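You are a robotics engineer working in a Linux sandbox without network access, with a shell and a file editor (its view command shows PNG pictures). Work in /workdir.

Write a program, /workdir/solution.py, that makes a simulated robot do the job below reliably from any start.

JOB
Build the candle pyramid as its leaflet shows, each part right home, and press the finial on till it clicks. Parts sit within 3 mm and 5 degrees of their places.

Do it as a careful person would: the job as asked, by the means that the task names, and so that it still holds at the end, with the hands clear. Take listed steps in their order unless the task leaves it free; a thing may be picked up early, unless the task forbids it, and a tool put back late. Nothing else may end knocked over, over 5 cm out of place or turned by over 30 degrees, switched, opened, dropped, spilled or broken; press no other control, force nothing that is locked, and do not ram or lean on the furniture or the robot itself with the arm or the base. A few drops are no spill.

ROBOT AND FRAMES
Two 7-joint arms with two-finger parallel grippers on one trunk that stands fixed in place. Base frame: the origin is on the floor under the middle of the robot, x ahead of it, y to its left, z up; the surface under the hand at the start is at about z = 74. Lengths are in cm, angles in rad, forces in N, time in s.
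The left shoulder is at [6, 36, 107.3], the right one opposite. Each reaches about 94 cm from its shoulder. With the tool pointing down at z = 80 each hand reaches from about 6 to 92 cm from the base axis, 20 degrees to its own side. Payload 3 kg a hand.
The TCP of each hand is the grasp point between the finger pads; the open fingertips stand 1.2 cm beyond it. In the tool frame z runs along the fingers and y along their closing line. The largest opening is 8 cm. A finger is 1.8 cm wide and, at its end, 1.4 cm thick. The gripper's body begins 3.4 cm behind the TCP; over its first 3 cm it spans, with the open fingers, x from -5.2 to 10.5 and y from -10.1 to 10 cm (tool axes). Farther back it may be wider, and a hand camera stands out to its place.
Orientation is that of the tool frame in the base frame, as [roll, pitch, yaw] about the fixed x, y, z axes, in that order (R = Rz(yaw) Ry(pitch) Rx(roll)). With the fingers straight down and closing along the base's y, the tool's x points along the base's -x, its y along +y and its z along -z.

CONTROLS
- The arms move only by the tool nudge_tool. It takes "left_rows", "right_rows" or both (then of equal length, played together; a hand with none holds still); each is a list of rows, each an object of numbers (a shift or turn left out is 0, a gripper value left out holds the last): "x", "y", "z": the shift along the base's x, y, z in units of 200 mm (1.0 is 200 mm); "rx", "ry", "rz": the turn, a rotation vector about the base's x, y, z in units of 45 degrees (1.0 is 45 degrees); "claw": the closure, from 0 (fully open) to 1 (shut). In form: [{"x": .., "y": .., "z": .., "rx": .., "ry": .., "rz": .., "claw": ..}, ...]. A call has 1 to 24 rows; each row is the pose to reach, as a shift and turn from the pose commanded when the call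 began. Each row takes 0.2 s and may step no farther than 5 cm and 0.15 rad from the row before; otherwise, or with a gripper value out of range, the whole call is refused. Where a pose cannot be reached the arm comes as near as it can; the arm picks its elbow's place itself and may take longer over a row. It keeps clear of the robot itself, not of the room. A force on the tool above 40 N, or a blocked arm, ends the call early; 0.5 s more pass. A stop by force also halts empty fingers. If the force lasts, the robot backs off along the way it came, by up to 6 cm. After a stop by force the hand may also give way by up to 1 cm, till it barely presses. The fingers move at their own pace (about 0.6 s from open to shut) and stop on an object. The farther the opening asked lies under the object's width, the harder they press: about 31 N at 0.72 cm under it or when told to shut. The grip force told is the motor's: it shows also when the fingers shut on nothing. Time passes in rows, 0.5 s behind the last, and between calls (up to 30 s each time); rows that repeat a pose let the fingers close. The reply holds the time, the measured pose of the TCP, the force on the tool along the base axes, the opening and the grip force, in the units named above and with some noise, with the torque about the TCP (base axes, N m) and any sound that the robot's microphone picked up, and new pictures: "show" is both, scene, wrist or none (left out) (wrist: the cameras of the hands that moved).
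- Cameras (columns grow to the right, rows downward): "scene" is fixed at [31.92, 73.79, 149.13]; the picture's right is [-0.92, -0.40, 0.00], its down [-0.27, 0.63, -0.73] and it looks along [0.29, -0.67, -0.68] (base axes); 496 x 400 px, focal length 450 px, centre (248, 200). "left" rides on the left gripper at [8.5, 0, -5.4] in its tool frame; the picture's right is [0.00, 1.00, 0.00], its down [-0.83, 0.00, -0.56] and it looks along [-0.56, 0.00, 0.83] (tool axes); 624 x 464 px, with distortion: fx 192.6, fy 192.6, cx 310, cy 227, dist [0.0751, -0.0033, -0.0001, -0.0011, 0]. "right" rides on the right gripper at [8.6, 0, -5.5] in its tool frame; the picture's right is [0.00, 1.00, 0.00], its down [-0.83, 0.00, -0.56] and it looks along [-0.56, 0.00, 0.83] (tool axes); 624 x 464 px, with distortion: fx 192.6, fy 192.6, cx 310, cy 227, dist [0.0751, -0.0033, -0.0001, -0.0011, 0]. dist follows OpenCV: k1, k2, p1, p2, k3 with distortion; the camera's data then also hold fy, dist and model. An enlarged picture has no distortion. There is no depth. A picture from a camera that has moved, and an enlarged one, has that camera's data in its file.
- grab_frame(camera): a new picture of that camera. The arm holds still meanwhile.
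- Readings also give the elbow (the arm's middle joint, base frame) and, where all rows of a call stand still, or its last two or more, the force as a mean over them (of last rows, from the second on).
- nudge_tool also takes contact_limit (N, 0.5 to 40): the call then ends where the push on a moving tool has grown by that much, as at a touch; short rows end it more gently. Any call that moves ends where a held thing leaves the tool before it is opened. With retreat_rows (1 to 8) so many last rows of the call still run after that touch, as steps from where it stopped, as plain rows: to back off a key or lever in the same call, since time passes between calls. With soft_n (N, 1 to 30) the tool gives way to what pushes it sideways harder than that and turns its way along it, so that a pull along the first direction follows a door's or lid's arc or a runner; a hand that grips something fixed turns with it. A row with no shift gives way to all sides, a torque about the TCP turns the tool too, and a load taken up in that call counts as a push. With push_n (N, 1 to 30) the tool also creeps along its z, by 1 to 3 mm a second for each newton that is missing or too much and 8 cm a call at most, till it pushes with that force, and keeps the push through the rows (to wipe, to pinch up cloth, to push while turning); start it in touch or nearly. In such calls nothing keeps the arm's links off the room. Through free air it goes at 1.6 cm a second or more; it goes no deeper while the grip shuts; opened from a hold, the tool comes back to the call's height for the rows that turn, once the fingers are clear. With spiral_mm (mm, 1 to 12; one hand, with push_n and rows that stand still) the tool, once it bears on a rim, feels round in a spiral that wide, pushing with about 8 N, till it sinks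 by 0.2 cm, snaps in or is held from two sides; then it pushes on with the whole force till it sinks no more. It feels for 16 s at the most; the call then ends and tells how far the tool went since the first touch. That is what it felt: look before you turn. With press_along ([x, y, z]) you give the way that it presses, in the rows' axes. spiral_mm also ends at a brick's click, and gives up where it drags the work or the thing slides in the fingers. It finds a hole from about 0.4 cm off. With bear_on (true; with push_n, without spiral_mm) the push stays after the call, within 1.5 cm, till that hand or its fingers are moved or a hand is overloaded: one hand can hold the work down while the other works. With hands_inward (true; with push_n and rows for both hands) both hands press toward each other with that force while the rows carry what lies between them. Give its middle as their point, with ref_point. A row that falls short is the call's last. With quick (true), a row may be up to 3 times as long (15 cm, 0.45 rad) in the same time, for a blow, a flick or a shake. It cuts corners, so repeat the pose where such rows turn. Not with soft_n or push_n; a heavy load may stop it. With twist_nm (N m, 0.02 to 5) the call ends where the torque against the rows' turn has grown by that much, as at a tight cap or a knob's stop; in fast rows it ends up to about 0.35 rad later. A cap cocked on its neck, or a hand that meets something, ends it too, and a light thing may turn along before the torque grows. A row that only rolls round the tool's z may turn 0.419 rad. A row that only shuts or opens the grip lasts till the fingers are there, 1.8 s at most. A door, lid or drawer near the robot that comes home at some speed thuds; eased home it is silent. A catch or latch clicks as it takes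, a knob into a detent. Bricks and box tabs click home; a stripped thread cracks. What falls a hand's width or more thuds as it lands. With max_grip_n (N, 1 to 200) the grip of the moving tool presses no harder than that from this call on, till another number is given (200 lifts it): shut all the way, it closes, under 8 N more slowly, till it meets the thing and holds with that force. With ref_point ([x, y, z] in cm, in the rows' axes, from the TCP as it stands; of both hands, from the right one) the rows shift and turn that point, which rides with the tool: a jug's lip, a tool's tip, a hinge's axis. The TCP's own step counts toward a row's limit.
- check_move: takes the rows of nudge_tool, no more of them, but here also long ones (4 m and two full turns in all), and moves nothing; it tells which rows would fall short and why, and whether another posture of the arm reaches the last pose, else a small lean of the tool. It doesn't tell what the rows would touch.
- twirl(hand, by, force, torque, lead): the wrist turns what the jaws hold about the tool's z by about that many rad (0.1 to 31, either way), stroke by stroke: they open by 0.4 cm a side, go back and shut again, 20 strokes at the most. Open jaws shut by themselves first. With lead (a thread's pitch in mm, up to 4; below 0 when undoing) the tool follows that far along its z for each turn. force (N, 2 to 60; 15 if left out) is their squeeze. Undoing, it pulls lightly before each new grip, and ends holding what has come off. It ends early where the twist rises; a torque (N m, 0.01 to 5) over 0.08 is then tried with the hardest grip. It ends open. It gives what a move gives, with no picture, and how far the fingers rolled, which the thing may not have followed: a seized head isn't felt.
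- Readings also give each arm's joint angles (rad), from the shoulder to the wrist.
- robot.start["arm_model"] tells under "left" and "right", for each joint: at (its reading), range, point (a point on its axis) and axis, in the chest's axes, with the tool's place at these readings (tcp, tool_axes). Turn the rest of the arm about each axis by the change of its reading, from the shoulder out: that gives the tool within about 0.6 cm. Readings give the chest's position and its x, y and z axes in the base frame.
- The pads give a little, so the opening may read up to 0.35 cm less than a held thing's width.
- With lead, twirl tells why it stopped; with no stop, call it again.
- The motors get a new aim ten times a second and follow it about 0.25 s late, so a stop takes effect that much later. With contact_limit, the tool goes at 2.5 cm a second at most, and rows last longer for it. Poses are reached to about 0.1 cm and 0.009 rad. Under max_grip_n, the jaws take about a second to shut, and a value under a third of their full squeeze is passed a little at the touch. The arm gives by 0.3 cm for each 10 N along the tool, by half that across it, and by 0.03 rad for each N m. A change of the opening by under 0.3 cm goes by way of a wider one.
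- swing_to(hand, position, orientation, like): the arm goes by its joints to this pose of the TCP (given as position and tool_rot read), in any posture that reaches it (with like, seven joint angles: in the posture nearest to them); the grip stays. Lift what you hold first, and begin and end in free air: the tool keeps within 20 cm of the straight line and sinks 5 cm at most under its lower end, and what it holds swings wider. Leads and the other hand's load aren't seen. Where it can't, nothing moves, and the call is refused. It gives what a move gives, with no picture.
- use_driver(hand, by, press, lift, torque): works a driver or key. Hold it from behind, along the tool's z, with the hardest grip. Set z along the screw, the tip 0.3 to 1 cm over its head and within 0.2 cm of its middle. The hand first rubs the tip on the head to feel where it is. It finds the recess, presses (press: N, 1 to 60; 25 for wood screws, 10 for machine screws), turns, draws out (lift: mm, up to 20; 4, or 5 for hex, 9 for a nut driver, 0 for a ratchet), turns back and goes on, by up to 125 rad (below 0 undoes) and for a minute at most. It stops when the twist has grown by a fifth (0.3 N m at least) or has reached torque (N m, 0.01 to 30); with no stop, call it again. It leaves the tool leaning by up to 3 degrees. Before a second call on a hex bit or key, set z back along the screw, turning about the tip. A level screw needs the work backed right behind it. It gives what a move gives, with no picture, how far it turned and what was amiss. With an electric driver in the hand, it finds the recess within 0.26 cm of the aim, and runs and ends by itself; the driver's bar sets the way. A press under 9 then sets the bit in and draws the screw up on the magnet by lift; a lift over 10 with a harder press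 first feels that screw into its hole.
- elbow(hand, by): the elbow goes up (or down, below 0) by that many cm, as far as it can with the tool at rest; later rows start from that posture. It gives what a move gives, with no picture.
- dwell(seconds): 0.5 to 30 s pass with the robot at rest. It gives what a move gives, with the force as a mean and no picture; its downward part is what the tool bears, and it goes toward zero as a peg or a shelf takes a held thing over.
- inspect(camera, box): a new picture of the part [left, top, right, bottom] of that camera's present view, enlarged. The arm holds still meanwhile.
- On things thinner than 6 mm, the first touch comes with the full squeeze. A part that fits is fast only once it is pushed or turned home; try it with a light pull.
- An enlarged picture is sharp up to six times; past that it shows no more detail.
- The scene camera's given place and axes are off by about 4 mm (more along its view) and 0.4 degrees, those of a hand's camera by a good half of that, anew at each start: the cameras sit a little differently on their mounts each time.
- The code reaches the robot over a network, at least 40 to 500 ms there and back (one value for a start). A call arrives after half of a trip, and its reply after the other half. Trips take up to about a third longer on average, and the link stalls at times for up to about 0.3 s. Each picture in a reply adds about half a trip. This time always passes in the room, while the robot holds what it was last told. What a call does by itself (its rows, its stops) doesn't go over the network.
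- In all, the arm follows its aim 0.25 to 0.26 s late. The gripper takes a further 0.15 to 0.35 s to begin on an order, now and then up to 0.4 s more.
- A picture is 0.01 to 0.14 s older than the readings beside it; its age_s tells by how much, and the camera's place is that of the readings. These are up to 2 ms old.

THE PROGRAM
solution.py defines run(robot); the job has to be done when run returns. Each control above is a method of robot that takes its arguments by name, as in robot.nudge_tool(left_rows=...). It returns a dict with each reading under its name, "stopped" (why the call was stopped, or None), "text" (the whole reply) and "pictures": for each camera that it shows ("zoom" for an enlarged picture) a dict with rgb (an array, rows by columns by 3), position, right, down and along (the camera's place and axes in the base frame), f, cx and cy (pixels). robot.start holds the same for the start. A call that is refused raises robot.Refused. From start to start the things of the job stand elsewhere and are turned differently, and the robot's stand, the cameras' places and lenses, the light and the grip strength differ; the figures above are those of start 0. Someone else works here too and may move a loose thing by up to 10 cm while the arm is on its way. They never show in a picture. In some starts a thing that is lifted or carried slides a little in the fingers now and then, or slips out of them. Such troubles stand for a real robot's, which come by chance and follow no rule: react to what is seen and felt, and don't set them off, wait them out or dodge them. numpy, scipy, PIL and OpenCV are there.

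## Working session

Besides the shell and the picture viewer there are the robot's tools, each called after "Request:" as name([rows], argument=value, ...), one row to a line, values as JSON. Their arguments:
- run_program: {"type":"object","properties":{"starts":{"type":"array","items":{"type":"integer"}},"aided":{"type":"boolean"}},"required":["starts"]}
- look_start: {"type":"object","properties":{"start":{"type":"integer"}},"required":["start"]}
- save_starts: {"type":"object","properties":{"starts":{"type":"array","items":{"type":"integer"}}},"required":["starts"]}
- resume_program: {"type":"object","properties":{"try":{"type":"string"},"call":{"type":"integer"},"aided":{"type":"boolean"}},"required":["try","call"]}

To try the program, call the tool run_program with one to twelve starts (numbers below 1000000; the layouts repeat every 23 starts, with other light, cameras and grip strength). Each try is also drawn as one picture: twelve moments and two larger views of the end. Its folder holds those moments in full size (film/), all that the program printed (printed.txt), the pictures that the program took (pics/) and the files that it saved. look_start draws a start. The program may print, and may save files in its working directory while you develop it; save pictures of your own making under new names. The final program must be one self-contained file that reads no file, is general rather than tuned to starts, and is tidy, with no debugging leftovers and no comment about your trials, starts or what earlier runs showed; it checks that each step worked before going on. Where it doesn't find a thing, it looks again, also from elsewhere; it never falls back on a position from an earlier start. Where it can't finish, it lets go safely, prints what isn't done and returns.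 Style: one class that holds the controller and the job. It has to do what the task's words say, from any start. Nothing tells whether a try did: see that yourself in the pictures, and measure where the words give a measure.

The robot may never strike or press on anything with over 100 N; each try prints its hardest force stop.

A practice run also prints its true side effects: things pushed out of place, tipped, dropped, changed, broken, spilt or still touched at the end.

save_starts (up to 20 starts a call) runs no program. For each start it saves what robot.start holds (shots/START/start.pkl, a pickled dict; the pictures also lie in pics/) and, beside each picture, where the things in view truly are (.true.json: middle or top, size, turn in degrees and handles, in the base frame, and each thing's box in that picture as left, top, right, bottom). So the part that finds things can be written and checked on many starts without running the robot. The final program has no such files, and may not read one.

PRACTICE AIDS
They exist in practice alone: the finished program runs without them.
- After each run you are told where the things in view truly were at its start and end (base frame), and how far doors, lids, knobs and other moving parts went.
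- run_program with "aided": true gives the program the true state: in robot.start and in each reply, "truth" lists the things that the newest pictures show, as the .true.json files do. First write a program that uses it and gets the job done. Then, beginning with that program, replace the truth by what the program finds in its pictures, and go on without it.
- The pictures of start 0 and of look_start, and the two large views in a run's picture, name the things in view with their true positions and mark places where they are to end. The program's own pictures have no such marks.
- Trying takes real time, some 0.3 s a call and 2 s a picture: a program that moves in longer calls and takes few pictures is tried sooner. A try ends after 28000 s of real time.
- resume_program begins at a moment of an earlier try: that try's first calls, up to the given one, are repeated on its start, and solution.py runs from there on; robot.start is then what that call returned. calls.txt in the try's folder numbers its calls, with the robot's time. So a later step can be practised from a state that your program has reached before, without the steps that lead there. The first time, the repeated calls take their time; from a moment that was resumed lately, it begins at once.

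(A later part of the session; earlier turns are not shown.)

```bash
cd /workdir && cat src/00_head.py src/10_geometry.py src/20_parts.py
```

```text
"""Builds the candle pyramid in the order of its leaflet."""
import itertools
from types import SimpleNamespace as Record

import cv2
import numpy as np
from scipy.spatial import ConvexHull
from scipy.spatial.transform import Rotation, Slerp

# ---------------------------------------------------------------- poses and solids (cm, rad)
UP = np.array([0.0, 0.0, 1.0])


def pose(position=(0, 0, 0), turn=(0, 0, 0)):
    """4x4 pose from a position and a rotation vector."""
    result = np.eye(4)
    result[:3, :3] = cv2.Rodrigues(np.array(turn, float))[0]
    result[:3, 3] = position
    return result


def spin(angle):
    return pose(turn=(0, 0, angle))


def inverse(place):
    result = np.eye(4)
    result[:3, :3] = place[:3, :3].T
    result[:3, 3] = -place[:3, 3] @ place[:3, :3]
    return result


def moved(place, points):
    return points @ place[:3, :3].T + place[:3, 3]


def turn_of(place):
    return Rotation.from_matrix(place[..., :3, :3]).as_rotvec()


def shifted(place, shift=(0, 0, 0), turn=(0, 0, 0)):
    """The pose shifted, and turned about its own origin, along the outer axes."""
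    result = pose(turn=turn) @ place
    result[:3, 3] = place[:3, 3] + shift
    return result


def raised(place, height):
    return shifted(place, height * UP)


def length(vectors):
    return np.sqrt(np.square(vectors).sum(-1))


def unit(vectors):
    vectors = np.asarray(vectors, float)
    return vectors / np.maximum(length(vectors), 1e-9)[..., None]


def angle_between(a, b):
    return np.arccos(np.clip((unit(a) * unit(b)).sum(-1), -1, 1))


def turn_between(a, b):
    """The angles by which two poses, or two stacks of poses, are turned against each other."""
    return np.arccos(np.clip(((a[..., :3, :3] * b[..., :3, :3]).sum((-2, -1)) - 1) / 2, -1, 1))


def wrapped(angle, period=2 * np.pi):
    return (angle + period / 2) % period - period / 2


def heading(place):
    return np.arctan2(place[1, 0], place[0, 0])


def levelled(place, direction=UP):
    """The pose turned by the least amount that lays its z axis along the direction."""
    axis = place[:3, 2]
    return shifted(place, turn=unit(np.cross(axis, direction)) * angle_between(axis, direction))


def polar(radius, angles, height=0.0):
    return np.stack(np.broadcast_arrays(radius * np.cos(angles), radius * np.sin(angles), height), -1)


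def circle(radius, corners=24):
    return polar(radius, np.arange(corners) * 2 * np.pi / corners)[:, :2]


def rectangle(x0, x1, y0, y1):
    return [(x0, y0), (x1, y0), (x1, y1), (x0, y1)]


def fractions(span, step):
    count = max(1, int(span / step + 0.537))
    return (np.arange(count) + 0.5) / count


def distance_table(outline):
    """Signed distance to a polygon on a grid, as (table, origin, cell)."""
    cell = max(0.04, np.ptp(outline, axis=0).max() / 160)
    origin = outline.min(0) - 1.5
    shape = ((outline.max(0) + 1.5 - origin) / cell).astype(int) + 1
    grid = origin + cell * np.moveaxis(np.indices(shape), 0, -1)
    nearest, inside = np.full(shape, np.inf), np.zeros(shape, bool)
    for a, b in zip(outline, np.roll(outline, -1, 0)):
        side, offset = b - a, grid - a
        along = np.clip(offset @ side / max(side @ side, 1e-12), 0, 1)
        nearest = np.minimum(nearest, length(offset - along[..., None] * side))
        left = side[0] * offset[..., 1] - side[1] * offset[..., 0] > 0
        inside ^= ((a[1] <= grid[..., 1]) != (b[1] <= grid[..., 1])) & (left == (side[1] > 0))
    return np.where(inside, -nearest, nearest).astype(np.float32), origin, cell


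def make_solid(edges, faces, outline, low, high, lathed, material, place, hollow):
    """edges: rows of point, tangent, two face normals and crease (1 convex, -1 concave, 0 smooth)."""
    def stacked(groups):
        return np.concatenate([np.stack(np.broadcast_arrays(*group), -2).reshape(-1, len(group), 3)
                               for group in groups]) @ place[:3, :3].T

    crease = np.concatenate([np.full(np.prod(np.broadcast(*e[:4]).shape) // 3, e[4]) for e in edges])
    edges, faces = stacked([e[:4] for e in edges]), stacked(faces)
    edges[:, 0] += place[:3, 3]
    faces[:, 0] += place[:3, 3]
    return Record(edges=edges, crease=crease, faces=faces, outline=outline, table=None, low=np.array(low),
                  high=np.array(high), lathed=lathed, material=material, local=inverse(place), hollow=hollow,
                  corners=edges[ConvexHull(edges[:, 0]).vertices, 0])


def crease_of(side, following):
    if angle_between(side, following) < 0.45:
        return 0
    return 1 if side[0] * following[1] - side[1] * following[0] > 0 else -1


def lathe(material, profile, place=np.eye(4), step=0.2):
    """Solid of revolution about z; the profile runs in (radius, height) from the underside to the top."""
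    profile = np.array(profile, float)
    sides = unit(np.diff(profile, axis=0))
    edges, faces = [], []
    for i, (a, b) in enumerate(zip(profile, profile[1:])):
        out, rise = sides[i][1], -sides[i][0]
        if i > 0 and a[0] > 0.05:
            ring = 2 * np.pi * fractions(max(6.3 * a[0], 20 * step), step)
            edges.append((polar(a[0], ring, a[1]), polar(1, ring + np.pi / 2), polar(out, ring, rise),
                          polar(sides[i - 1][1], ring, -sides[i - 1][0]), crease_of(sides[i - 1], sides[i])))
        if abs(out) > 0.1:
            ring, half = 2 * np.pi * fractions(48, 1), np.pi / 48
            line = a + fractions(length(b - a), step)[:, None] * (b - a)
            edges.append((polar(line[:, :1], ring, line[:, 1:]), polar(sides[i][0], ring, sides[i][1]),
                          polar(out, ring - half, rise), polar(out, ring + half, rise), 0))
        for radius, height in a + fractions(length(b - a), 1.6 * step)[:, None] * (b - a):
            ring = 2 * np.pi * fractions(6.3 * radius, 1.6 * step)
            faces.append((polar(radius, ring, height), polar(out, ring, rise)))
    radius, heights = profile[:, 0].max(), profile[:, 1]
    outline = np.vstack([profile, profile[::-1] * [-1, 1]])
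    return make_solid(edges, faces, outline, (-radius, -radius, heights.min()), (radius, radius, heights.max()),
                      True, material, place, False)


def prism(material, outline, bottom, top, place=np.eye(4), step=0.2, hollow=False):
    """A counter-clockwise outline drawn out along z; a hollow one only adds the rims of a hole."""
    outline = np.array(outline, float)
    corners = np.c_[outline, np.zeros(len(outline))]
    sides = np.roll(corners, -1, 0) - corners
    normals = np.cross(unit(sides), UP) * (-1 if hollow else 1)
    heights = (bottom + fractions(top - bottom, step) * (top - bottom))[:, None] * UP
    edges, faces = [], []
    for i, (corner, side, normal) in enumerate(zip(corners, sides, normals)):
        line = corner + fractions(length(side), step)[:, None] * side
        edges += [(line + top * UP, unit(side), normal, UP, 1), (line + bottom * UP, unit(side), normal, -UP, 1)]
        if not hollow:
            edges.append((corner + heights, UP, normal, normals[i - 1], crease_of(sides[i - 1], side)))
            faces.append((line[::2, None] + heights[::2], normal))
    low, high = outline.min(0), outline.max(0)
    grid = np.array(list(itertools.product(*(a + fractions(b - a, 1.6 * step) * (b - a) for a, b in zip(low, high)))))
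    grid = grid[[cv2.pointPolygonTest(outline.astype(np.float32), tuple(p), False) > 0 for p in grid]]
    faces += [(np.c_[grid, np.full(len(grid), z)], way * UP) for z, way in ((top, 1), (bottom, -1))]
    return make_solid(edges, faces, outline, (*low, bottom), (*high, top), False, material, place, hollow)


def block(material, x, y, z, place=np.eye(4), step=0.2):
    return prism(material, rectangle(*x, *y), *z, place, step)


def solid_distance(solid, points):
    """Signed distance of points, given in the solid's own axes."""
    if solid.table is None:
        solid.table = distance_table(solid.outline)
    table, origin, cell = solid.table
    x, y, z = points[..., 0], points[..., 1], points[..., 2]
    u, v = (np.hypot(x, y), z) if solid.lathed else (x, y)
    u, v = (u - origin[0]) / cell + 0.5, (v - origin[1]) / cell + 0.5
    i, j = np.clip(u, 0, table.shape[0] - 1), np.clip(v, 0, table.shape[1] - 1)
    flat = table[i.astype(int), j.astype(int)] + cell * np.maximum(np.abs(u - i), np.abs(v - j))
    if solid.lathed:
        return flat
    axial = np.maximum(solid.low[2] - z, z - solid.high[2])
    return np.where((flat > 0) & (axial > 0), np.hypot(flat, axial), np.maximum(flat, axial))


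def shape_distance(shape, points):
    return np.min([solid_distance(s, moved(s.local, points)) for s in shape.solids], 0)


def make_shape(*solids):
    """Unites solids, leaving out the edges and faces that lie within another of them."""
    shape = Record(solids=[s for s in solids if not s.hollow])
    holes = [s for s in solids if s.hollow]

    def outside(others, points):
        return np.all([np.ones(len(points), bool)] + [solid_distance(o, moved(o.local, points)) > 0 for o in others], 0)

    def rest(solid):
        return [] if solid.hollow else [o for o in shape.solids if o is not solid]

    kept = np.concatenate([outside(rest(s), s.edges[:, 0] - 0.06 * unit(s.edges[:, 2] + s.edges[:, 3])) for s in solids])
    shape.edges = np.concatenate([s.edges for s in solids])[kept]
    shape.crease = np.concatenate([s.crease for s in solids])[kept]
    kept = np.concatenate([outside(rest(s), s.faces[:, 0] + 0.05 * s.faces[:, 1])
                           & outside(holes, s.faces[:, 0] - 0.05 * s.faces[:, 1]) for s in shape.solids])
    shape.faces = np.concatenate([s.faces for s in shape.solids])[kept]
    shape.materials = np.concatenate([np.full(len(s.faces), s.material) for s in shape.solids])[kept]
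    points = shape.edges[:, 0]
    shape.hull = points[ConvexHull(points).vertices]
    shape.middle = (points.min(0) + points.max(0)) / 2
    shape.radius = length(points - shape.middle).max()
    return shape


def hidden(points, eye, bodies):
    """Which points one of the bodies, each a (shape, pose), hides from the eye."""
    result = np.zeros(len(points), bool)
    rays = eye - points
    reach = length(rays)
    rays = rays / reach[:, None]
    for shape, place in bodies:
        offset = moved(place, shape.middle) - points
        along = np.clip((offset * rays).sum(1), 0, reach)
        passing = np.flatnonzero((length(offset - along[:, None] * rays) < shape.radius) & ~result)
        for solid in shape.solids if len(passing) else ():
            local = solid.local @ inverse(place)
            start, way = moved(local, points[passing]), rays[passing] @ local[:3, :3].T + 1e-9
            ends = np.stack([(solid.low - start) / way, (solid.high - start) / way])
            enter, leave = np.maximum(ends.min(0).max(1), 0.05), np.minimum(ends.max(0).min(1), reach[passing] - 2.5)
            hit = np.flatnonzero(enter < leave)
            if len(hit):
                steps = enter[hit, None] + (leave - enter)[hit, None] * fractions(14, 1)
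                depth = solid_distance(solid, start[hit, None] + steps[..., None] * way[hit, None]).min(1)
                result[passing[hit[depth < -0.035]]] = True
    return result


def outline_points(shape, place, eye, others=(), most=500):
    """Indices of the edge samples that show as lines from the eye."""
    sight = moved(inverse(place), eye) - shape.edges[:, 0]
    a, b = ((sight * shape.edges[:, k]).sum(1) > 0 for k in (2, 3))
    index = np.flatnonzero(np.where(a & b, shape.crease != 0, (a ^ b) & (shape.crease >= 0)))
    if len(index) > most:
        index = index[np.linspace(0, len(index) - 1, most).astype(int)]
    return index[~hidden(moved(place, shape.edges[index, 0]), eye, [(shape, place), *others])]


# ---------------------------------------------------------------- the things of the job
PALE, OAK, WALNUT, CHERRY, RED, FIR, BRASS, WHITE, FELT, TABLE, PAPER, STEEL = range(12)
ACROSS_X = pose(turn=np.full(3, 2 * np.pi / 3 / np.sqrt(3)))    # draws a (y, z) outline out along x
ACROSS_Y = pose(turn=(np.pi / 2, 0, 0))                         # draws an (x, z) outline out along y
BASE_TOP, DISC_TOP, SHAFT_TOP, HUB_TOP, TRAY_TOP = 2.19, 0.77, 14.08, 1.8, 0.9
CUPS = [(x, y, BASE_TOP) for x in (-5.53, 5.53) for y in (-6.59, 6.59)]
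PEGS = [spin(k * 2 * np.pi / 3) @ pose((4, 0, DISC_TOP)) for k in range(3)]
SOCKETS = [spin(k * np.pi / 3) @ pose((2, 0, HUB_TOP)) for k in range(6)]
SQUARE = np.array(rectangle(-0.36, 0.36, -0.36, 0.36))


def turned(material, *profile, place=np.eye(4), step=0.2):
    """A lathed solid with flat ends, from its profile as radius, height, radius, height, ..."""
    corners = np.reshape(profile, (-1, 2))
    return lathe(material, np.vstack([corners[0] * (0, 1), corners, corners[-1] * (0, 1)]), place, step)


def bore(radius, bottom, top, x=0.0):
    return prism(WALNUT, circle(radius, 12), bottom, top, pose((x, 0, 0)), hollow=True)


def base_shape():
    angles = np.arange(96) * np.pi / 48
    rim = polar(10.3 + 0.55 * np.abs(np.cos(8 * angles)), angles)[:, :2]
    cups = [turned(BRASS, 1.48, 0, 1.48, .17, .93, .17, .93, 1.45, .98, 1.45, .98, 1.6, .725, 1.6, .725, .2,
                   place=pose(cup)) for cup in CUPS]
    return make_shape(prism(WALNUT, rim, 0, .72, step=.35), turned(WALNUT, 10.3, .7, 10.3, BASE_TOP, step=.35), *cups,
                      turned(BRASS, 1.2, 0, 1.2, .19, .39, .19, .39, 2.88, .29, 2.98, place=pose((0, 0, BASE_TOP))),
                      bore(.52, .8, BASE_TOP, -7.8), bore(.52, .8, BASE_TOP, 7.8))


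def turntable_shape():
    return make_shape(turned(PALE, 5.79, 0, 5.79, DISC_TOP, step=.25),
                      turned(PALE, 1.29, DISC_TOP, 1.1, 1.12, 1.1, 3.39, .6, 4, .6, SHAFT_TOP),
                      turned(BRASS, .328, SHAFT_TOP, .328, 16.89, .25, 16.97), bore(.43, 0, 3),
                      *[turned(PALE, .3, 0, .3, 1.04, .22, 1.12, place=peg) for peg in PEGS])


def pillar_shape():
    half = np.reshape([.38, 0, .484, .12, .484, 1.34, .885, 1.34, .885, 2.15, .57, 2.43, .85, 2.79, .6, 3.25, .85, 5,
                       .896, 6.845], (-1, 2))
    return make_shape(turned(CHERRY, *half, *(half[-2::-1] * (1, -1) + (0, 13.69))))


def bar_shape():
    end, middle = polar(1.6, np.linspace(-2.29, 2.29, 17)) + (7.81, 0, 0), polar(1.8, np.linspace(.73, 2.41, 8))
    half = np.vstack([end, middle])[:, :2]
    return make_shape(prism(WALNUT, np.vstack([half, -half]), 0, 1.38),
                      bore(.553, 0, 1.38, -7.81), bore(.7, 0, 1.38), bore(.553, 0, 1.38, 7.81))


def vane_shape():
    half = np.reshape([3.2, .55, 7.37, 2, 8.4, 2.18, 9.05, 2.01, 9.66, 1.69, 10.24, .98], (-1, 2))
    blade = np.vstack([half * (1, -1), (10.47, 0), half[::-1]])
    return make_shape(block(PALE, (-.54, 3.27), (-.58, .58), (0, 1.15), step=.15),
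                      block(PALE, (-.33, .33), (-.33, .33), (-1.29, .05), step=.12),
                      prism(PALE, blade, -.115, .115, pose((0, 0, .57), (np.pi / 6, 0, 0))))


def tray_shape(*racks):
    return make_shape(block(FELT, (-16, 16), (-12.5, 12.5), (0, TRAY_TOP), step=.45),
                      *[block(OAK, x, y, (TRAY_TOP - .05, top), step=.3) for x, y, top in racks])


def make_kind(name, shape, period, mark, material, rests=(), count=1):
    """period: the turn about z after which it looks the same (0 if round); mark: a point within its main
    material; rests: the (roll, pitch) in degrees in which it can lie, apart from upright."""
    rests = [pose(turn=Rotation.from_euler('xy', rest, degrees=True).as_rotvec()) for rest in [(0, 0), *rests]]
    return Record(name=name, shape=shape, period=period, mark=np.array(mark, float), material=material, rests=rests,
                  count=count, key=None, tray=None, slots=[], carrier=None)


def detail(shape, inside):
    """The part of a shape whose points pass a test."""
    edges, faces = inside(shape.edges[:, 0]), inside(shape.faces[:, 0])
    return Record(edges=shape.edges[edges], crease=shape.crease[edges], faces=shape.faces[faces],
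                  materials=shape.materials[faces], middle=shape.middle, radius=shape.radius)


BASE = make_kind('base', base_shape(), np.pi, (3.5, 0, BASE_TOP), WALNUT)
TURNTABLE = make_kind('turntable', turntable_shape(), 2 * np.pi / 3, (-3, 0, DISC_TOP), PALE, [(0, 108)])
TREE = make_kind('fir tree', make_shape(
    turned(PALE, 1.1, 0, 1.1, 1.58), bore(.35, 0, 1),
    turned(FIR, 1.49, 1.58, .7, 2.88, 1.195, 2.88, .5, 4.18, .84, 4.18, .04, 5.99)), 0, (0, 0, 2.6), FIR,
    [(0, 103)])
TOADSTOOL = make_kind('toadstool', make_shape(
    turned(WHITE, 1.1, 0, 1.1, 1.42, .95, 1.45, .72, 3.08), bore(.35, 0, 1),
    turned(RED, 1.445, 3.08, 1.39, 3.56, 1.14, 4.05, .85, 4.3, .45, 4.5)), 0, (0, 0, 3.6), RED, [(0, 84)])
ACORN = make_kind('acorn', make_shape(
    turned(WALNUT, 1.1, 0, 1.1, 1.38, .72, 1.4, 1.38, 2.16, 1.37, 2.82), bore(.35, 0, 1),
    turned(CHERRY, 1.22, 2.82, 1.23, 3.89, .785, 4.56, .1, 5.25)), 0, (0, 0, 3.7), CHERRY, [(0, 91)])
CANDLE = make_kind('candle', make_shape(turned(RED, .6, 0, .694, .09, .694, 5.3, .15, 6.05)), 0, (0, 0, 3), RED,
                   [(0, 90)], 4)
PILLAR = make_kind('pillar', pillar_shape(), 0, (0, 0, 6.85), CHERRY, [(0, 90)], 2)
BAR = make_kind('bridge bar', bar_shape(), np.pi, (3.5, 0, .7), WALNUT, [(90, 0)])
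HUB = make_kind('hub', make_shape(
    turned(CHERRY, 2.895, 0, 2.895, HUB_TOP), bore(.374, 0, HUB_TOP),
    *[prism(CHERRY, SQUARE, -1.4, 0, socket, .12, hollow=True) for socket in SOCKETS]), np.pi / 3, (0, 0, .9), CHERRY,
    [(0, 90), (0, 180)])
VANE = make_kind('vane', vane_shape(), 2 * np.pi, (7.6, 0, .57), PALE, [(-37, 8), (-80, -6), (155, 4), (102, -6)], 6)
FINIAL = make_kind('finial', make_shape(
    turned(WALNUT, 1.1, 0, 1.09, .43, .8, .7, 1.11, 1.5, 1.08, 2.41, .68, 2.88, .18, 3.41), bore(.39, 0, 1)), 0,
    (0, 0, 1.7), WALNUT, [(0, 90)])
CANDLE_TRAY = make_kind('candle tray', tray_shape(((10.5, 13.5), (-11, 11), 2.4), ((-3, 7.5), (-9.5, -6.5), 2.4)),
                        2 * np.pi, (0, 0, TRAY_TOP), FELT)
VANE_TRAY = make_kind('vane tray', tray_shape(((-15, 15), (8.8, 11.2), 2.72)), 2 * np.pi, (0, 0, TRAY_TOP), FELT)
LEAFLET = make_kind('leaflet', make_shape(
    prism(PAPER, [(0, 0), (19.8, 0), (12.5, 27.3), (-.2, .5)], -21, 21, ACROSS_Y, .6)), 2 * np.pi, (1, 0, 4), PAPER)

# What tells how a thing is turned, and where the racks hold parts.
TURNTABLE.key = detail(TURNTABLE.shape, lambda p: (np.abs(length(p[:, :2]) - 4) < .4) & (p[:, 2] > DISC_TOP / 2))
HUB.key = detail(HUB.shape, lambda p: (np.abs(length(p[:, :2]) - 2) < .6) & (p[:, 2] > HUB_TOP / 2))
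for tray in CANDLE_TRAY, VANE_TRAY:
    tray.key = detail(tray.shape, lambda p: p[:, 2] > TRAY_TOP + .3)
CANDLE.tray, CANDLE.slots = CANDLE_TRAY, [pose((12, 5.5 * k - 8.25, 1.05)) for k in range(4)]
PILLAR.tray, PILLAR.slots = CANDLE_TRAY, [pose((x, -8, 1.05)) for x in (-.45, 5.55)]
VANE.tray = VANE_TRAY
VANE.slots = [pose((5.2 * k - 13, 10, 2.74), (0, 0, -np.pi / 2)) @ pose(turn=(0, .05, 0)) for k in range(6)]
```

```bash
cd /workdir && cat src/25_maps.py src/30_edges.py
```

```text
# ---------------------------------------------------------------- height maps of the table
TABLE_HEIGHT = 74.0
MAP_ORIGIN, MAP_CELL, MAP_SHAPE = np.array([20.0, -75.0]), 0.25, (400, 640)
MAP_SPOTS = (MAP_ORIGIN + MAP_CELL * np.moveaxis(np.indices(MAP_SHAPE), 0, -1)).astype(np.float32)


def cells_of(points):
    return tuple(np.clip((points[..., k] - MAP_ORIGIN[k]) / MAP_CELL + 0.5, 0, MAP_SHAPE[k] - 1).astype(np.int32)
                 for k in (0, 1))


def height_at(heights, points):
    return heights[cells_of(points)]


def disc(radius):
    span = np.arange(-int(radius / MAP_CELL + 0.5), int(radius / MAP_CELL + 0.5) + 1) * MAP_CELL
    return np.uint8(np.hypot(span, span[:, None]) <= radius + MAP_CELL / 2)


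def height_map(bodies, ground, ceiling=np.inf):
    """The top of the bodies over each cell, leaving out the solids that reach above the ceiling."""
    heights = np.full(MAP_SHAPE, -np.inf, np.float32)
    for shape, place in bodies:
        for solid in shape.solids:
            points = moved(place, np.vstack([solid.faces[:, 0], solid.edges[:, 0]]))
            if points[:, 2].max() < ceiling:
                np.maximum.at(heights, cells_of(points), points[:, 2])
    return np.maximum(cv2.morphologyEx(np.maximum(heights, 0), cv2.MORPH_CLOSE, np.ones((5, 5))), ground)


# ---------------------------------------------------------------- fitting a shape to pictures
def pixels_of(view, points):
    """Image coordinates and depths of points in a view."""
    local = (points - view.place[:3, 3]) @ view.place[:3, :3]
    depth = np.maximum(local[..., 2], 0.5)
    return view.f * local[..., :2] / depth[..., None] + view.centre, depth


def in_picture(view, pixels, border=2):
    return np.all((pixels >= border) & (pixels <= np.array(view.image.shape[1::-1]) - 1 - border), -1)


def sampled(image, pixels):
    flat = pixels.reshape(-1, pixels.shape[-2], 2).astype(np.float32)
    values = cv2.remap(image, flat, None, cv2.INTER_LINEAR, borderMode=cv2.BORDER_REPLICATE)
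    return values.reshape(pixels.shape[:-1] + image.shape[2:])


def edge_matches(view, shape, place, index, reach):
    """The strongest picture edges within reach (cm) across each of the shape's edge samples."""
    points = moved(place, shape.edges[index, 0])
    pixels, depth = pixels_of(view, points)
    along = pixels_of(view, points + 0.01 * shape.edges[index, 1] @ place[:3, :3].T)[0] - pixels
    good = in_picture(view, pixels, 4) & (length(along) * depth / view.f > 0.0025)
    if good.sum() < 6:
        return None
    points, pixels, along, cell = points[good], pixels[good], unit(along[good]), depth[good] / view.f
    across = along[:, ::-1] * [-1, 1]
    stride = max(1.0, reach / np.median(cell) / 24)
    count = int(reach / np.median(cell) / stride) + 4
    offsets = np.arange(-count, count + 1) * stride
    line = pixels[:, None] + offsets[:, None] * across[:, None]
    tones = np.mean([sampled(view.image, line + k * 1.5 * along[:, None]) for k in (-1, 0, 1)], 0)
    slope = length(tones[:, 2:] - tones[:, :-2])
    before, peak, after = slope[:, :-2], slope[:, 1:-1], slope[:, 2:]
    strength = peak / (tones[:, 2:-2].mean(-1) + 40) * ((peak > before) & (peak >= after))
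    found = offsets[2:-2] + stride * 0.5 * (before - after) / np.minimum(before + after - 2 * peak, -1e-6)
    best = np.argsort(-strength, 1)[:, :5]
    strength, found = np.take_along_axis(strength, best, 1), np.take_along_axis(found, best, 1)
    normals = np.c_[across, -((pixels - view.centre) * across).sum(1) / view.f] @ view.place[:3, :3].T
    return Record(points=points, normals=normals, offsets=found * cell[:, None], cell=cell, index=index[good],
                  weights=strength ** 2 / (strength ** 2 + 0.09 ** 2))


def nearest_edges(matches, expected, spread):
    """Soft choice of each sample's edge around the expected offset, as (offset, weight)."""
    spread = np.maximum(spread, 0.7 * matches.cell)
    likely = matches.weights * np.exp(-0.5 * ((matches.offsets - expected[:, None]) / spread[:, None]) ** 2)
    sharp = likely ** 2
    offset = (sharp * matches.offsets).sum(1) / np.maximum(sharp.sum(1), 1e-12)
    return offset, likely.max(1) ** 2 / (likely.max(1) + 0.1) / (spread / 0.02) ** 2


def joined(records):
    return Record(**{key: np.concatenate([vars(r)[key] for r in records]) for key in vars(records[0])})


def pose_rates(matches, origin):
    """How each sample moves across its edge when the shape shifts, or turns about the origin."""
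    return np.c_[matches.normals, np.cross(matches.points - origin, matches.normals)]


def solve_matches(matches, rates, stiffness, drift, first, last):
    """The step that best lays the samples on their edges, held back by a prior."""
    step = np.zeros(rates.shape[1])
    for spread in np.geomspace(first, last, 6):
        offset, weight = nearest_edges(matches, rates @ step, spread)
        weighted = rates.T * weight / 0.06 ** 2
        firmness = weighted @ rates + stiffness
        step = np.linalg.solve(firmness, weighted @ offset - stiffness @ drift)
    return step, firmness


def fit_shape(shape, start, views, others, reach, spreads, about=None):
    """Refines a pose on the views' edges. spreads: how far it may shift along and turn about the axes of a
    pose, by default those of the base frame through its middle."""
    first = middle = pose(moved(start, shape.middle)) if about is None else about
    basis, centring = np.kron(np.eye(2), first[:3, :3]), inverse(start) @ first
    stiffness = basis @ np.diag(1 / np.square(spreads)) @ basis.T
    place, fine = start, False
    for attempt in itertools.count():
        if attempt == 0 or fine:
            shown = [outline_points(shape, place, v.place[:3, 3], [*others, *v.hands]) for v in views]
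        found = [edge_matches(v, shape, place, index, reach) for v, index in zip(views, shown)]
        if not any(found):
            return Record(place=start, quality=0.0, qualities=[0.0] * len(views), doubt=np.inf)
        matches = joined([m for m in found if m])
        rates = pose_rates(matches, middle[:3, 3])
        drift = np.r_[middle[:3, 3] - first[:3, 3], turn_of(middle @ inverse(first))]
        step, firmness = solve_matches(matches, rates, stiffness, drift, reach / 2, max(reach / 6, 0.015))
        origin, middle = middle[:3, 3], shifted(middle, step[:3], step[3:])
        place = middle @ inverse(centring)
        if fine:
            break
        fine, reach = reach < 0.2, reach / 1.8

    def quality(m):
        miss = np.abs(m.offsets - (pose_rates(m, origin) @ step)[:, None])
        return (m.weights * np.exp(-0.5 * (miss / np.maximum(0.035, 0.9 * m.cell[:, None])) ** 2)).max(1).mean()

    return Record(place=place, quality=quality(matches), qualities=[quality(m) if m else 0.0 for m in found],
                  doubt=np.sqrt(np.linalg.eigvalsh(np.linalg.inv(firmness)[:3, :3]).max()), found=found)


def calibrate(arms, views, base):
    """Finds from the base's edges how the cameras sit on the hands and how the arms lie to each other; updates
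    the arms and the views, and returns the base's pose."""
    stiffness = np.diag(1 / np.square([2, 2, .2, .003, .003, .1, *[.25, .25, .5, .005, .005, .005] * 2, .06, .06, .06]))
    total = np.r_[np.zeros(6), np.ravel([(a.correction[:3, 3], turn_of(a.correction)) for a in arms]), arms[1].shift]
    for reach in 1, .7, .5, .3, .2, .12, .1:
        found, rates = [], []
        for view in views:
            eye, k = view.place[:3, 3], view.arm is arms[1]
            matches = edge_matches(view, BASE.shape, base, outline_points(BASE.shape, base, eye, view.hands), reach)
            if matches:
                camera = -pose_rates(matches, eye) @ np.kron(np.eye(2), view.place[:3, :3])
                rates.append(np.c_[pose_rates(matches, base[:3, 3]), camera * (1 - k), camera * k, -matches.normals * k])
                found.append(matches)
        step, _ = solve_matches(joined(found), np.vstack(rates), stiffness, total, reach / 2, max(reach / 6, 0.015))
        total, base = total + step, shifted(base, step[:3], step[3:6])
        arms[0].correction, arms[1].correction = (pose(*values) for values in total[6:18].reshape(2, 2, 3))
        arms[1].shift = total[18:]
        for view in views:
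            view.place = shifted(view.given @ view.arm.correction, view.arm.shift)
    for arm in arms:
        own = [view for view in views if view.arm is arm]
        rates = np.vstack([np.c_[view.reading[:3, :3], np.eye(3)] for view in own] + [0.1 * np.eye(6)[3:]])
        offsets = np.ravel([view.given[:3, 3] - view.reading[:3, 3] for view in own] + [np.zeros(3)])
        arm.bias = np.linalg.lstsq(rates, offsets, rcond=None)[0][3:]
    return base
```

```bash
cd /workdir && cat src/40_search.py
```

```text
# ---------------------------------------------------------------- finding a thing in pictures
# Each material's log tones against those of the table top: three means, then three spreads.
TONES = np.array([[.31, -.11, .25, .05, .07, .35], [.44, -.31, -.05, .05, .06, .35], [.47, -.07, -.50, .08, .06, .35],
                  [.69, -.33, -.35, .08, .07, .35], [1.1, .00, -.85, .20, .08, .35], [-.32, -.30, -.45, .10, .08, .35],
                  [.50, -.85, -.25, .09, .22, .50], [.26, .03, .05, .04, .04, .35], [.17, .15, .00, .04, .04, .30],
                  [.00, .00, -.05, .04, .04, .30], [.22, .06, .40, .04, .04, .25]])
TONE_LOW, TONE_CELL, TONE_BINS = np.array([-.6, -1.4, -2.2]), np.array([.032, .032, .22]), (64, 58, 16)
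HEADINGS = 8


def affinity_table():
    """For each material and colour code, how well the colour suits it compared with the best material."""
    tones = TONE_LOW + TONE_CELL * (np.indices(TONE_BINS).reshape(3, -1).T + 0.5)
    density = np.array([(1 + np.square((tones - t[:3]) / t[3:]).sum(1) / 5) ** -4 for t in TONES])
    return np.sqrt(density / np.maximum(density.max(0), 0.03)).astype(np.float32)


AFFINITY = affinity_table()


def log_tones(rgb):
    """Red and blue against green, and green itself, as logarithms."""
    red, green, blue = np.moveaxis(np.log(np.asarray(rgb, np.float32) + 6), -1, 0)
    return np.stack([red - green, blue - green, green], -1)


def table_tone(views):
    """The tone of the green table top, as the commonest greenish one."""
    tones = np.concatenate([log_tones(v.image[::4, ::4]).reshape(-1, 3) for v in views])
    tone = np.median(tones[np.argsort(tones[:, 0])[:len(tones) // 6]], 0)
    for _ in range(3):
        tone = np.median(tones[length(tones[:, :2] - tone[:2]) < 0.08], 0)
    return tone


def colour_codes(view):
    if view.codes is None:
        cells = ((log_tones(view.image) - view.arm.tone - TONE_LOW) / TONE_CELL).astype(np.int32)
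        view.codes = np.ravel_multi_index(tuple(np.moveaxis(cells, -1, 0)), TONE_BINS, 'clip').astype(np.uint16)
    return view.codes


def ridge_maps(view):
    """For each heading of an edge's normal, the distance to the nearest such edge in quarter pixels."""
    if view.ridges is None:
        tones = np.log(np.float32(view.image) + 25)
        gx, gy = (cv2.Sobel(tones, cv2.CV_32F, dx, 1 - dx) / 8 for dx in (1, 0))
        xx, xy, yy = (gx * gx).sum(-1), (gx * gy).sum(-1), (gy * gy).sum(-1)
        angle, slope = 0.5 * np.arctan2(2 * xy, xx - yy), 4000 * np.sqrt(xx + yy)
        ridges = cv2.Canny(np.int16(slope * np.cos(angle)), np.int16(slope * np.sin(angle)), 90, 170, L2gradient=True)
        masks = [(ridges == 0) | (np.abs(wrapped(angle - k * np.pi / HEADINGS, np.pi)) > 0.34) for k in range(HEADINGS)]
        view.ridges = np.uint8([np.minimum(4 * cv2.distanceTransform(np.uint8(m), cv2.DIST_L2, 3), 255) for m in masks])
    return view.ridges


def painted(view, bodies):
    """An image in which each pixel has a bit set for each material of the bodies that lies in its line of sight."""
    layers = {}
    for shape, place in bodies:
        for solid in shape.solids:
            pixels, depth = pixels_of(view, moved(place, solid.corners))
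            if np.sum(depth > 1) > 2:
                hull = cv2.convexHull(np.int32(np.clip(pixels[depth > 1], -3000, 3000)))
                layer = layers.setdefault(solid.material, np.zeros(view.image.shape[:2], np.uint8))
                cv2.fillConvexPoly(layer, hull, 1)
    return sum((np.uint16(cv2.dilate(layer, np.ones((3, 3)))) << material for material, layer in layers.items()),
               np.zeros(view.image.shape[:2], np.uint16))


def mark_known(views, bodies):
    """Notes in the views which pixels the known bodies claim, and which are clear of the hands."""
    for view in views:
        view.claimed = painted(view, [*bodies, *view.hands])
        view.clear = view.claimed >> STEEL == 0
        view.clear[[0, -1]] = view.clear[:, [0, -1]] = False


def few(count, most):
    return np.random.default_rng(0).permutation(count)[:most]


def read_pixels(view, local):
    """Row, column and whether it is seen, for points in the camera's axes."""
    pixels = view.f * local[..., :2] / np.maximum(local[..., 2:], 0.5) + view.centre + 0.5
    column, row = (np.clip(pixels[..., k], 0, view.image.shape[1 - k] - 1).astype(np.int32) for k in (0, 1))
    return row, column, view.clear[row, column]


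def colour_evidence(view, material, row, column):
    """A colour that a known thing accounts for counts for less."""
    return AFFINITY[material, colour_codes(view)[row, column]] * (1 - 0.5 * (view.claimed[row, column] >> material & 1))


def likeness(shape, poses, views, blur=None, samples=40):
    """How well the views show the shape at each pose: by its colours and, given a blur (cm), its edges too."""
    index = few(len(shape.faces), samples)
    faces, materials = shape.faces[index].astype(np.float32), shape.materials[index]
    index = few(len(shape.edges), 700)
    edges, crease = shape.edges[index].astype(np.float32), shape.crease[index]
    sums = np.zeros((4, len(poses)))
    for view in views:
        local = (inverse(view.place) @ poses).astype(np.float32)
        middle = local[:, :3, :3] @ shape.middle + local[:, :3, 3]
        near = np.flatnonzero(in_picture(view, view.f * middle[:, :2] / np.maximum(middle[:, 2:], 0.5) + view.centre,
                                         -0.5 * view.f * shape.radius / np.maximum(middle[:, 2:], 5)))
        turns, shifts = local[near, :3, :3].transpose(0, 2, 1), local[near, :3, 3]
        eyes = -np.einsum('nij,nj->ni', turns, shifts)

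        def facing(samples, k):
            return eyes @ samples[:, k].T - (samples[:, 0] * samples[:, k]).sum(1)

        row, column, seen = read_pixels(view, faces[:, 0] @ turns + shifts[:, None])
        weight = seen * np.maximum(facing(faces, 1), 0) / length(eyes)[:, None]
        sums[:2, near] += (weight * colour_evidence(view, materials, row, column)).sum(1), weight.sum(1)
        if blur:
            a, b = facing(edges, 2) > 0, facing(edges, 3) > 0
            n, k = np.nonzero(np.where(a & b, crease != 0, (a ^ b) & (crease >= 0)))
            points, along = (edges[k, :2] @ turns[n]).transpose(1, 0, 2)
            points = points + shifts[n]
            along = along[:, :2] * points[:, 2:] - points[:, :2] * along[:, 2:]
            way = np.rint(np.arctan2(along[:, 0], -along[:, 1]) * HEADINGS / np.pi).astype(int) % HEADINGS
            row, column, seen = read_pixels(view, points)
            miss = ridge_maps(view)[way, row, column] * points[:, 2] / (4 * view.f * blur)
            weight = seen * np.where(a & b, 0.4, 1.0)[n, k]
            sums[2:, near] += np.bincount(n, weight / (1 + miss ** 2), len(near)), np.bincount(n, weight, len(near))
    colour = sums[0] / (sums[1] + samples / 25)
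    return colour * (sums[2] / (sums[3] + 8) if blur else 1)


def settled(shape, poses, floor):
    """The poses, each raised or lowered till the shape rests on the floor map."""
    points = np.vstack([shape.hull[few(len(shape.hull), 90)], shape.edges[few(len(shape.edges), 40), 0]])
    points = points @ poses[:, :3, :3].transpose(0, 2, 1) + poses[:, None, :3, 3]
    poses = poses.copy()
    poses[:, 2, 3] += (height_at(floor, points) - points[..., 2]).max(1)
    return poses


def jiggled(shape, poses, spread, spin_spread, count, random):
    """For each pose, itself and count - 1 others near it."""
    turns = random.normal(size=(len(poses), count, 3)) * spread / shape.radius
    turns[..., :2] *= random.random((len(poses), count, 1)) < 0.5
    own = random.normal(size=(len(poses), count, 1)) * spin_spread * UP
    shifts = random.normal(size=turns.shape) * spread * 0.7
    turns[:, 0] = own[:, 0] = shifts[:, 0] = 0
    result = np.repeat(poses, count, 0)
    middles = result[:, :3, :3] @ shape.middle + result[:, :3, 3] + shifts.reshape(-1, 3)
    outer, inner = (Rotation.from_rotvec(t.reshape(-1, 3)).as_matrix() for t in (turns, own))
    result[:, :3, :3] = outer @ result[:, :3, :3] @ inner
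    result[:, :3, 3] = middles - result[:, :3, :3] @ shape.middle
    return result


def distinct(kind, poses, scores, count):
    """Indices of the best poses that differ in place or, for up to three at a place, in attitude."""
    marks, chosen = poses[:, :3, :3] @ kind.mark + poses[:, :3, 3], []
    axes = poses[:, :3, 2] if kind.period < 3 else poses[:, :3, :3].reshape(-1, 9) / 1.4
    for i in np.argsort(-scores):
        close = [j for j in chosen if length(marks[i] - marks[j]) < 0.6 * kind.shape.radius]
        if len(close) < 3 and all(length(axes[i] - axes[j]) > 0.45 for j in close):
            chosen.append(i)
        if len(chosen) == count:
            break
    return chosen


def polished(kind, poses, views, spread, floor=None):
    """The poses after a random search near each, on the floor map if there is one; the best first."""
    random = np.random.default_rng(0)
    for spread in np.geomspace(spread, 0.12, 9):
        poses = jiggled(kind.shape, poses, spread, 0.6 * spread * kind.period * (kind.period < 3.2), 28, random)
        poses = poses if floor is None else settled(kind.shape, poses, floor)
        scores = likeness(kind.shape, poses, views, max(spread, 0.18), 70).reshape(-1, 28)
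        poses = poses[28 * np.arange(len(scores)) + scores.argmax(1)]
    return [poses[i] for i in distinct(kind, poses, scores.max(1), len(poses))]


def guesses(kind, views, floor, area, count):
    """Likely poses of a kind of thing that rests on the floor map within the area's cells, best first."""
    shape, stride = kind.shape, max(2, int(kind.shape.radius / 2.5))
    spots = MAP_ORIGIN + MAP_CELL * stride * np.argwhere(area[::stride, ::stride])
    seeds, scores = [], []
    for rest in kind.rests:
        period = kind.period if abs(rest[2, 2]) > 0.99 and kind.period < 4 else 2 * np.pi
        attitudes = np.array([spin(2 * np.pi * k / 20) @ rest for k in range(max(1, round(20 * period / 2 / np.pi)))])
        attitudes[:, :3, 3] = -attitudes[:, :3, :3] @ kind.mark
        marks = np.c_[spots, height_at(floor, spots) - moved(attitudes[0], shape.hull)[:, 2].min()]
        sums = np.zeros((2, len(marks)))
        for view in views:
            row, column, seen = read_pixels(view, moved(inverse(view.place), marks))
            sums += seen * colour_evidence(view, kind.material, row, column), seen
        likely = sums[0] / (sums[1] + 0.2)
        marks = marks[np.argsort(-likely)[:min(900, np.sum(likely > 0.3))]]
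        poses = np.tile(attitudes, (len(marks), 1, 1, 1))
        poses[..., :3, 3] += marks[:, None]
        score = likeness(shape, poses.reshape(-1, 4, 4), views).reshape(poses.shape[:2])
        best = np.arange(len(marks))[:, None], np.argsort(-score, 1)[:, :2]
        seeds += list(poses[best].reshape(-1, 4, 4))
        scores += list(score[best].ravel())
    if not seeds:
        return []
    poses = np.array(seeds)[np.argsort(scores)[-1500:]]
    spread = 0.25 + 0.07 * shape.radius
    poses = poses[distinct(kind, poses, likeness(shape, poses, views, spread), count)]
    return polished(kind, poses, views, 1.3 * spread, floor)[:count]


def colour_match(shape, place, views, others):
    """The share of the shape's visible faces that has the right colour."""
    index = few(len(shape.faces), 240)
    points, normals = moved(place, shape.faces[index, 0]), shape.faces[index, 1] @ place[:3, :3].T
    sums = np.array([0, 2.0])
    for view in views:
        eye = view.place[:3, 3]
        row, column, _ = read_pixels(view, moved(inverse(view.place), points))
        weight = np.maximum((unit(eye - points) * normals).sum(1), 0) * in_picture(view, pixels_of(view, points)[0])
        weight[weight > 0] *= ~hidden(points[weight > 0], eye, [(shape, place), *others, *view.hands])
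        sums += weight @ AFFINITY[shape.materials[index], colour_codes(view)[row, column]], weight.sum()
    return sums[0] / sums[1]


def judged_fit(shape, start, views, others, spreads, about=None, reach=0.5):
    """A fit in the views that show the shape best, with a score from its edges and its colours."""
    points = moved(start, shape.hull[few(len(shape.hull), 12)])
    worth = [np.mean(in_picture(v, pixels) * v.f / depth) for v in views for pixels, depth in [pixels_of(v, points)]]
    views = [views[k] for k in np.argsort(worth)[::-1][:5] if worth[k] > 0]
    fit = fit_shape(shape, start, views, others, reach, spreads, about)
    fit.score = fit.quality * colour_match(shape, fit.place, views, others)
    return fit


def shares(views, points, *materials):
    """For each material, the share of the views that show it at the points."""
    sums = np.zeros((len(materials) + 1, *points.shape[:-1]), np.float32)
    for view in views:
        row, column, seen = read_pixels(view, moved(np.float32(inverse(view.place)), points))
        codes = colour_codes(view)[row, column]
        sums += [seen * (AFFINITY[material, codes] > 0.7) for material in materials] + [seen]
    return sums[:-1] / np.maximum(sums[-1], 1)


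def map_points(height):
    return np.dstack([MAP_SPOTS, np.full(MAP_SHAPE, height, np.float32)])


def patches(mask, radius, least):
    """The cells, as (column, row), of each patch of a mask that is that wide and has that many cells."""
    _, labels, stats, _ = cv2.connectedComponentsWithStats(cv2.morphologyEx(np.uint8(mask), cv2.MORPH_OPEN, disc(radius)))
    return [cv2.findNonZero(np.uint8(labels == k)) for k in 1 + np.flatnonzero(stats[1:, cv2.CC_STAT_AREA] >= least)]


def table_cells(views, ground):
    """The cells within the outline of the green table top."""
    green = patches(shares(views, map_points(ground), TABLE)[0] > 0.45, 0.75, 500)
    if not green:
        raise RuntimeError('the table is not in sight')
    return cv2.fillConvexPoly(np.zeros(MAP_SHAPE, np.uint8), cv2.convexHull(np.vstack(green)), 1) > 0


def tray_guesses(kind, views, ground, table):
    """Poses of a tray on the patches of felt, the best first."""
    poses = []
    for cells in patches(table & (shares(views, map_points(ground + TRAY_TOP), FELT)[0] > 0.3), 0.5, 3000):
        corners = MAP_ORIGIN + MAP_CELL * cv2.boxPoints(cv2.minAreaRect(cells))[:, ::-1]
        for k in range(4):
            x, y = corners[k - 1] - corners[k], corners[k - 3] - corners[k]
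            for along, across in (x, y), (y, x):
                middle = corners[k] + 16 * unit(along) + 12.5 * unit(across)
                poses += [pose((*middle, ground), (0, 0, np.arctan2(*way[::-1]))) for way in (along, -along)]
    if not poses:
        return []
    scores = likeness(kind.key, np.array(poses), views, samples=200) * likeness(kind.shape, np.array(poses), views, 0.5)
    return [poses[k] for k in np.argsort(-scores)[:3]]


def clutter_map(views, ground, table):
    """The heights of the things on the table that nothing known accounts for, carved by the sight of bare table."""
    cells = np.argwhere(cv2.erode(np.uint8(table), disc(2))[::2, ::2]) * 2
    heights = np.full(MAP_SHAPE, ground, np.float32)
    for height in ground + np.arange(0.6, 12):
        points = np.c_[MAP_SPOTS[tuple(cells.T)], np.full(len(cells), height)]
        bare, strange = np.zeros((2, len(cells)), int)
        for view in views:
            row, column, seen = read_pixels(view, moved(inverse(view.place), points))
            plain = AFFINITY[[[TABLE], [FELT]], colour_codes(view)[row, column]].max(0) > 0.5
            bare += seen & plain
            strange += seen * ~plain * np.where(view.claimed[row, column] & ~np.uint16(1 << FELT), -1, 2)
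        cells = cells[(bare == 0) & (strange > 0)]
        heights[tuple(cells.T)] = height + 0.7
    return cv2.morphologyEx(cv2.dilate(heights, np.ones((2, 2))), cv2.MORPH_OPEN, np.ones((5, 5)))
```

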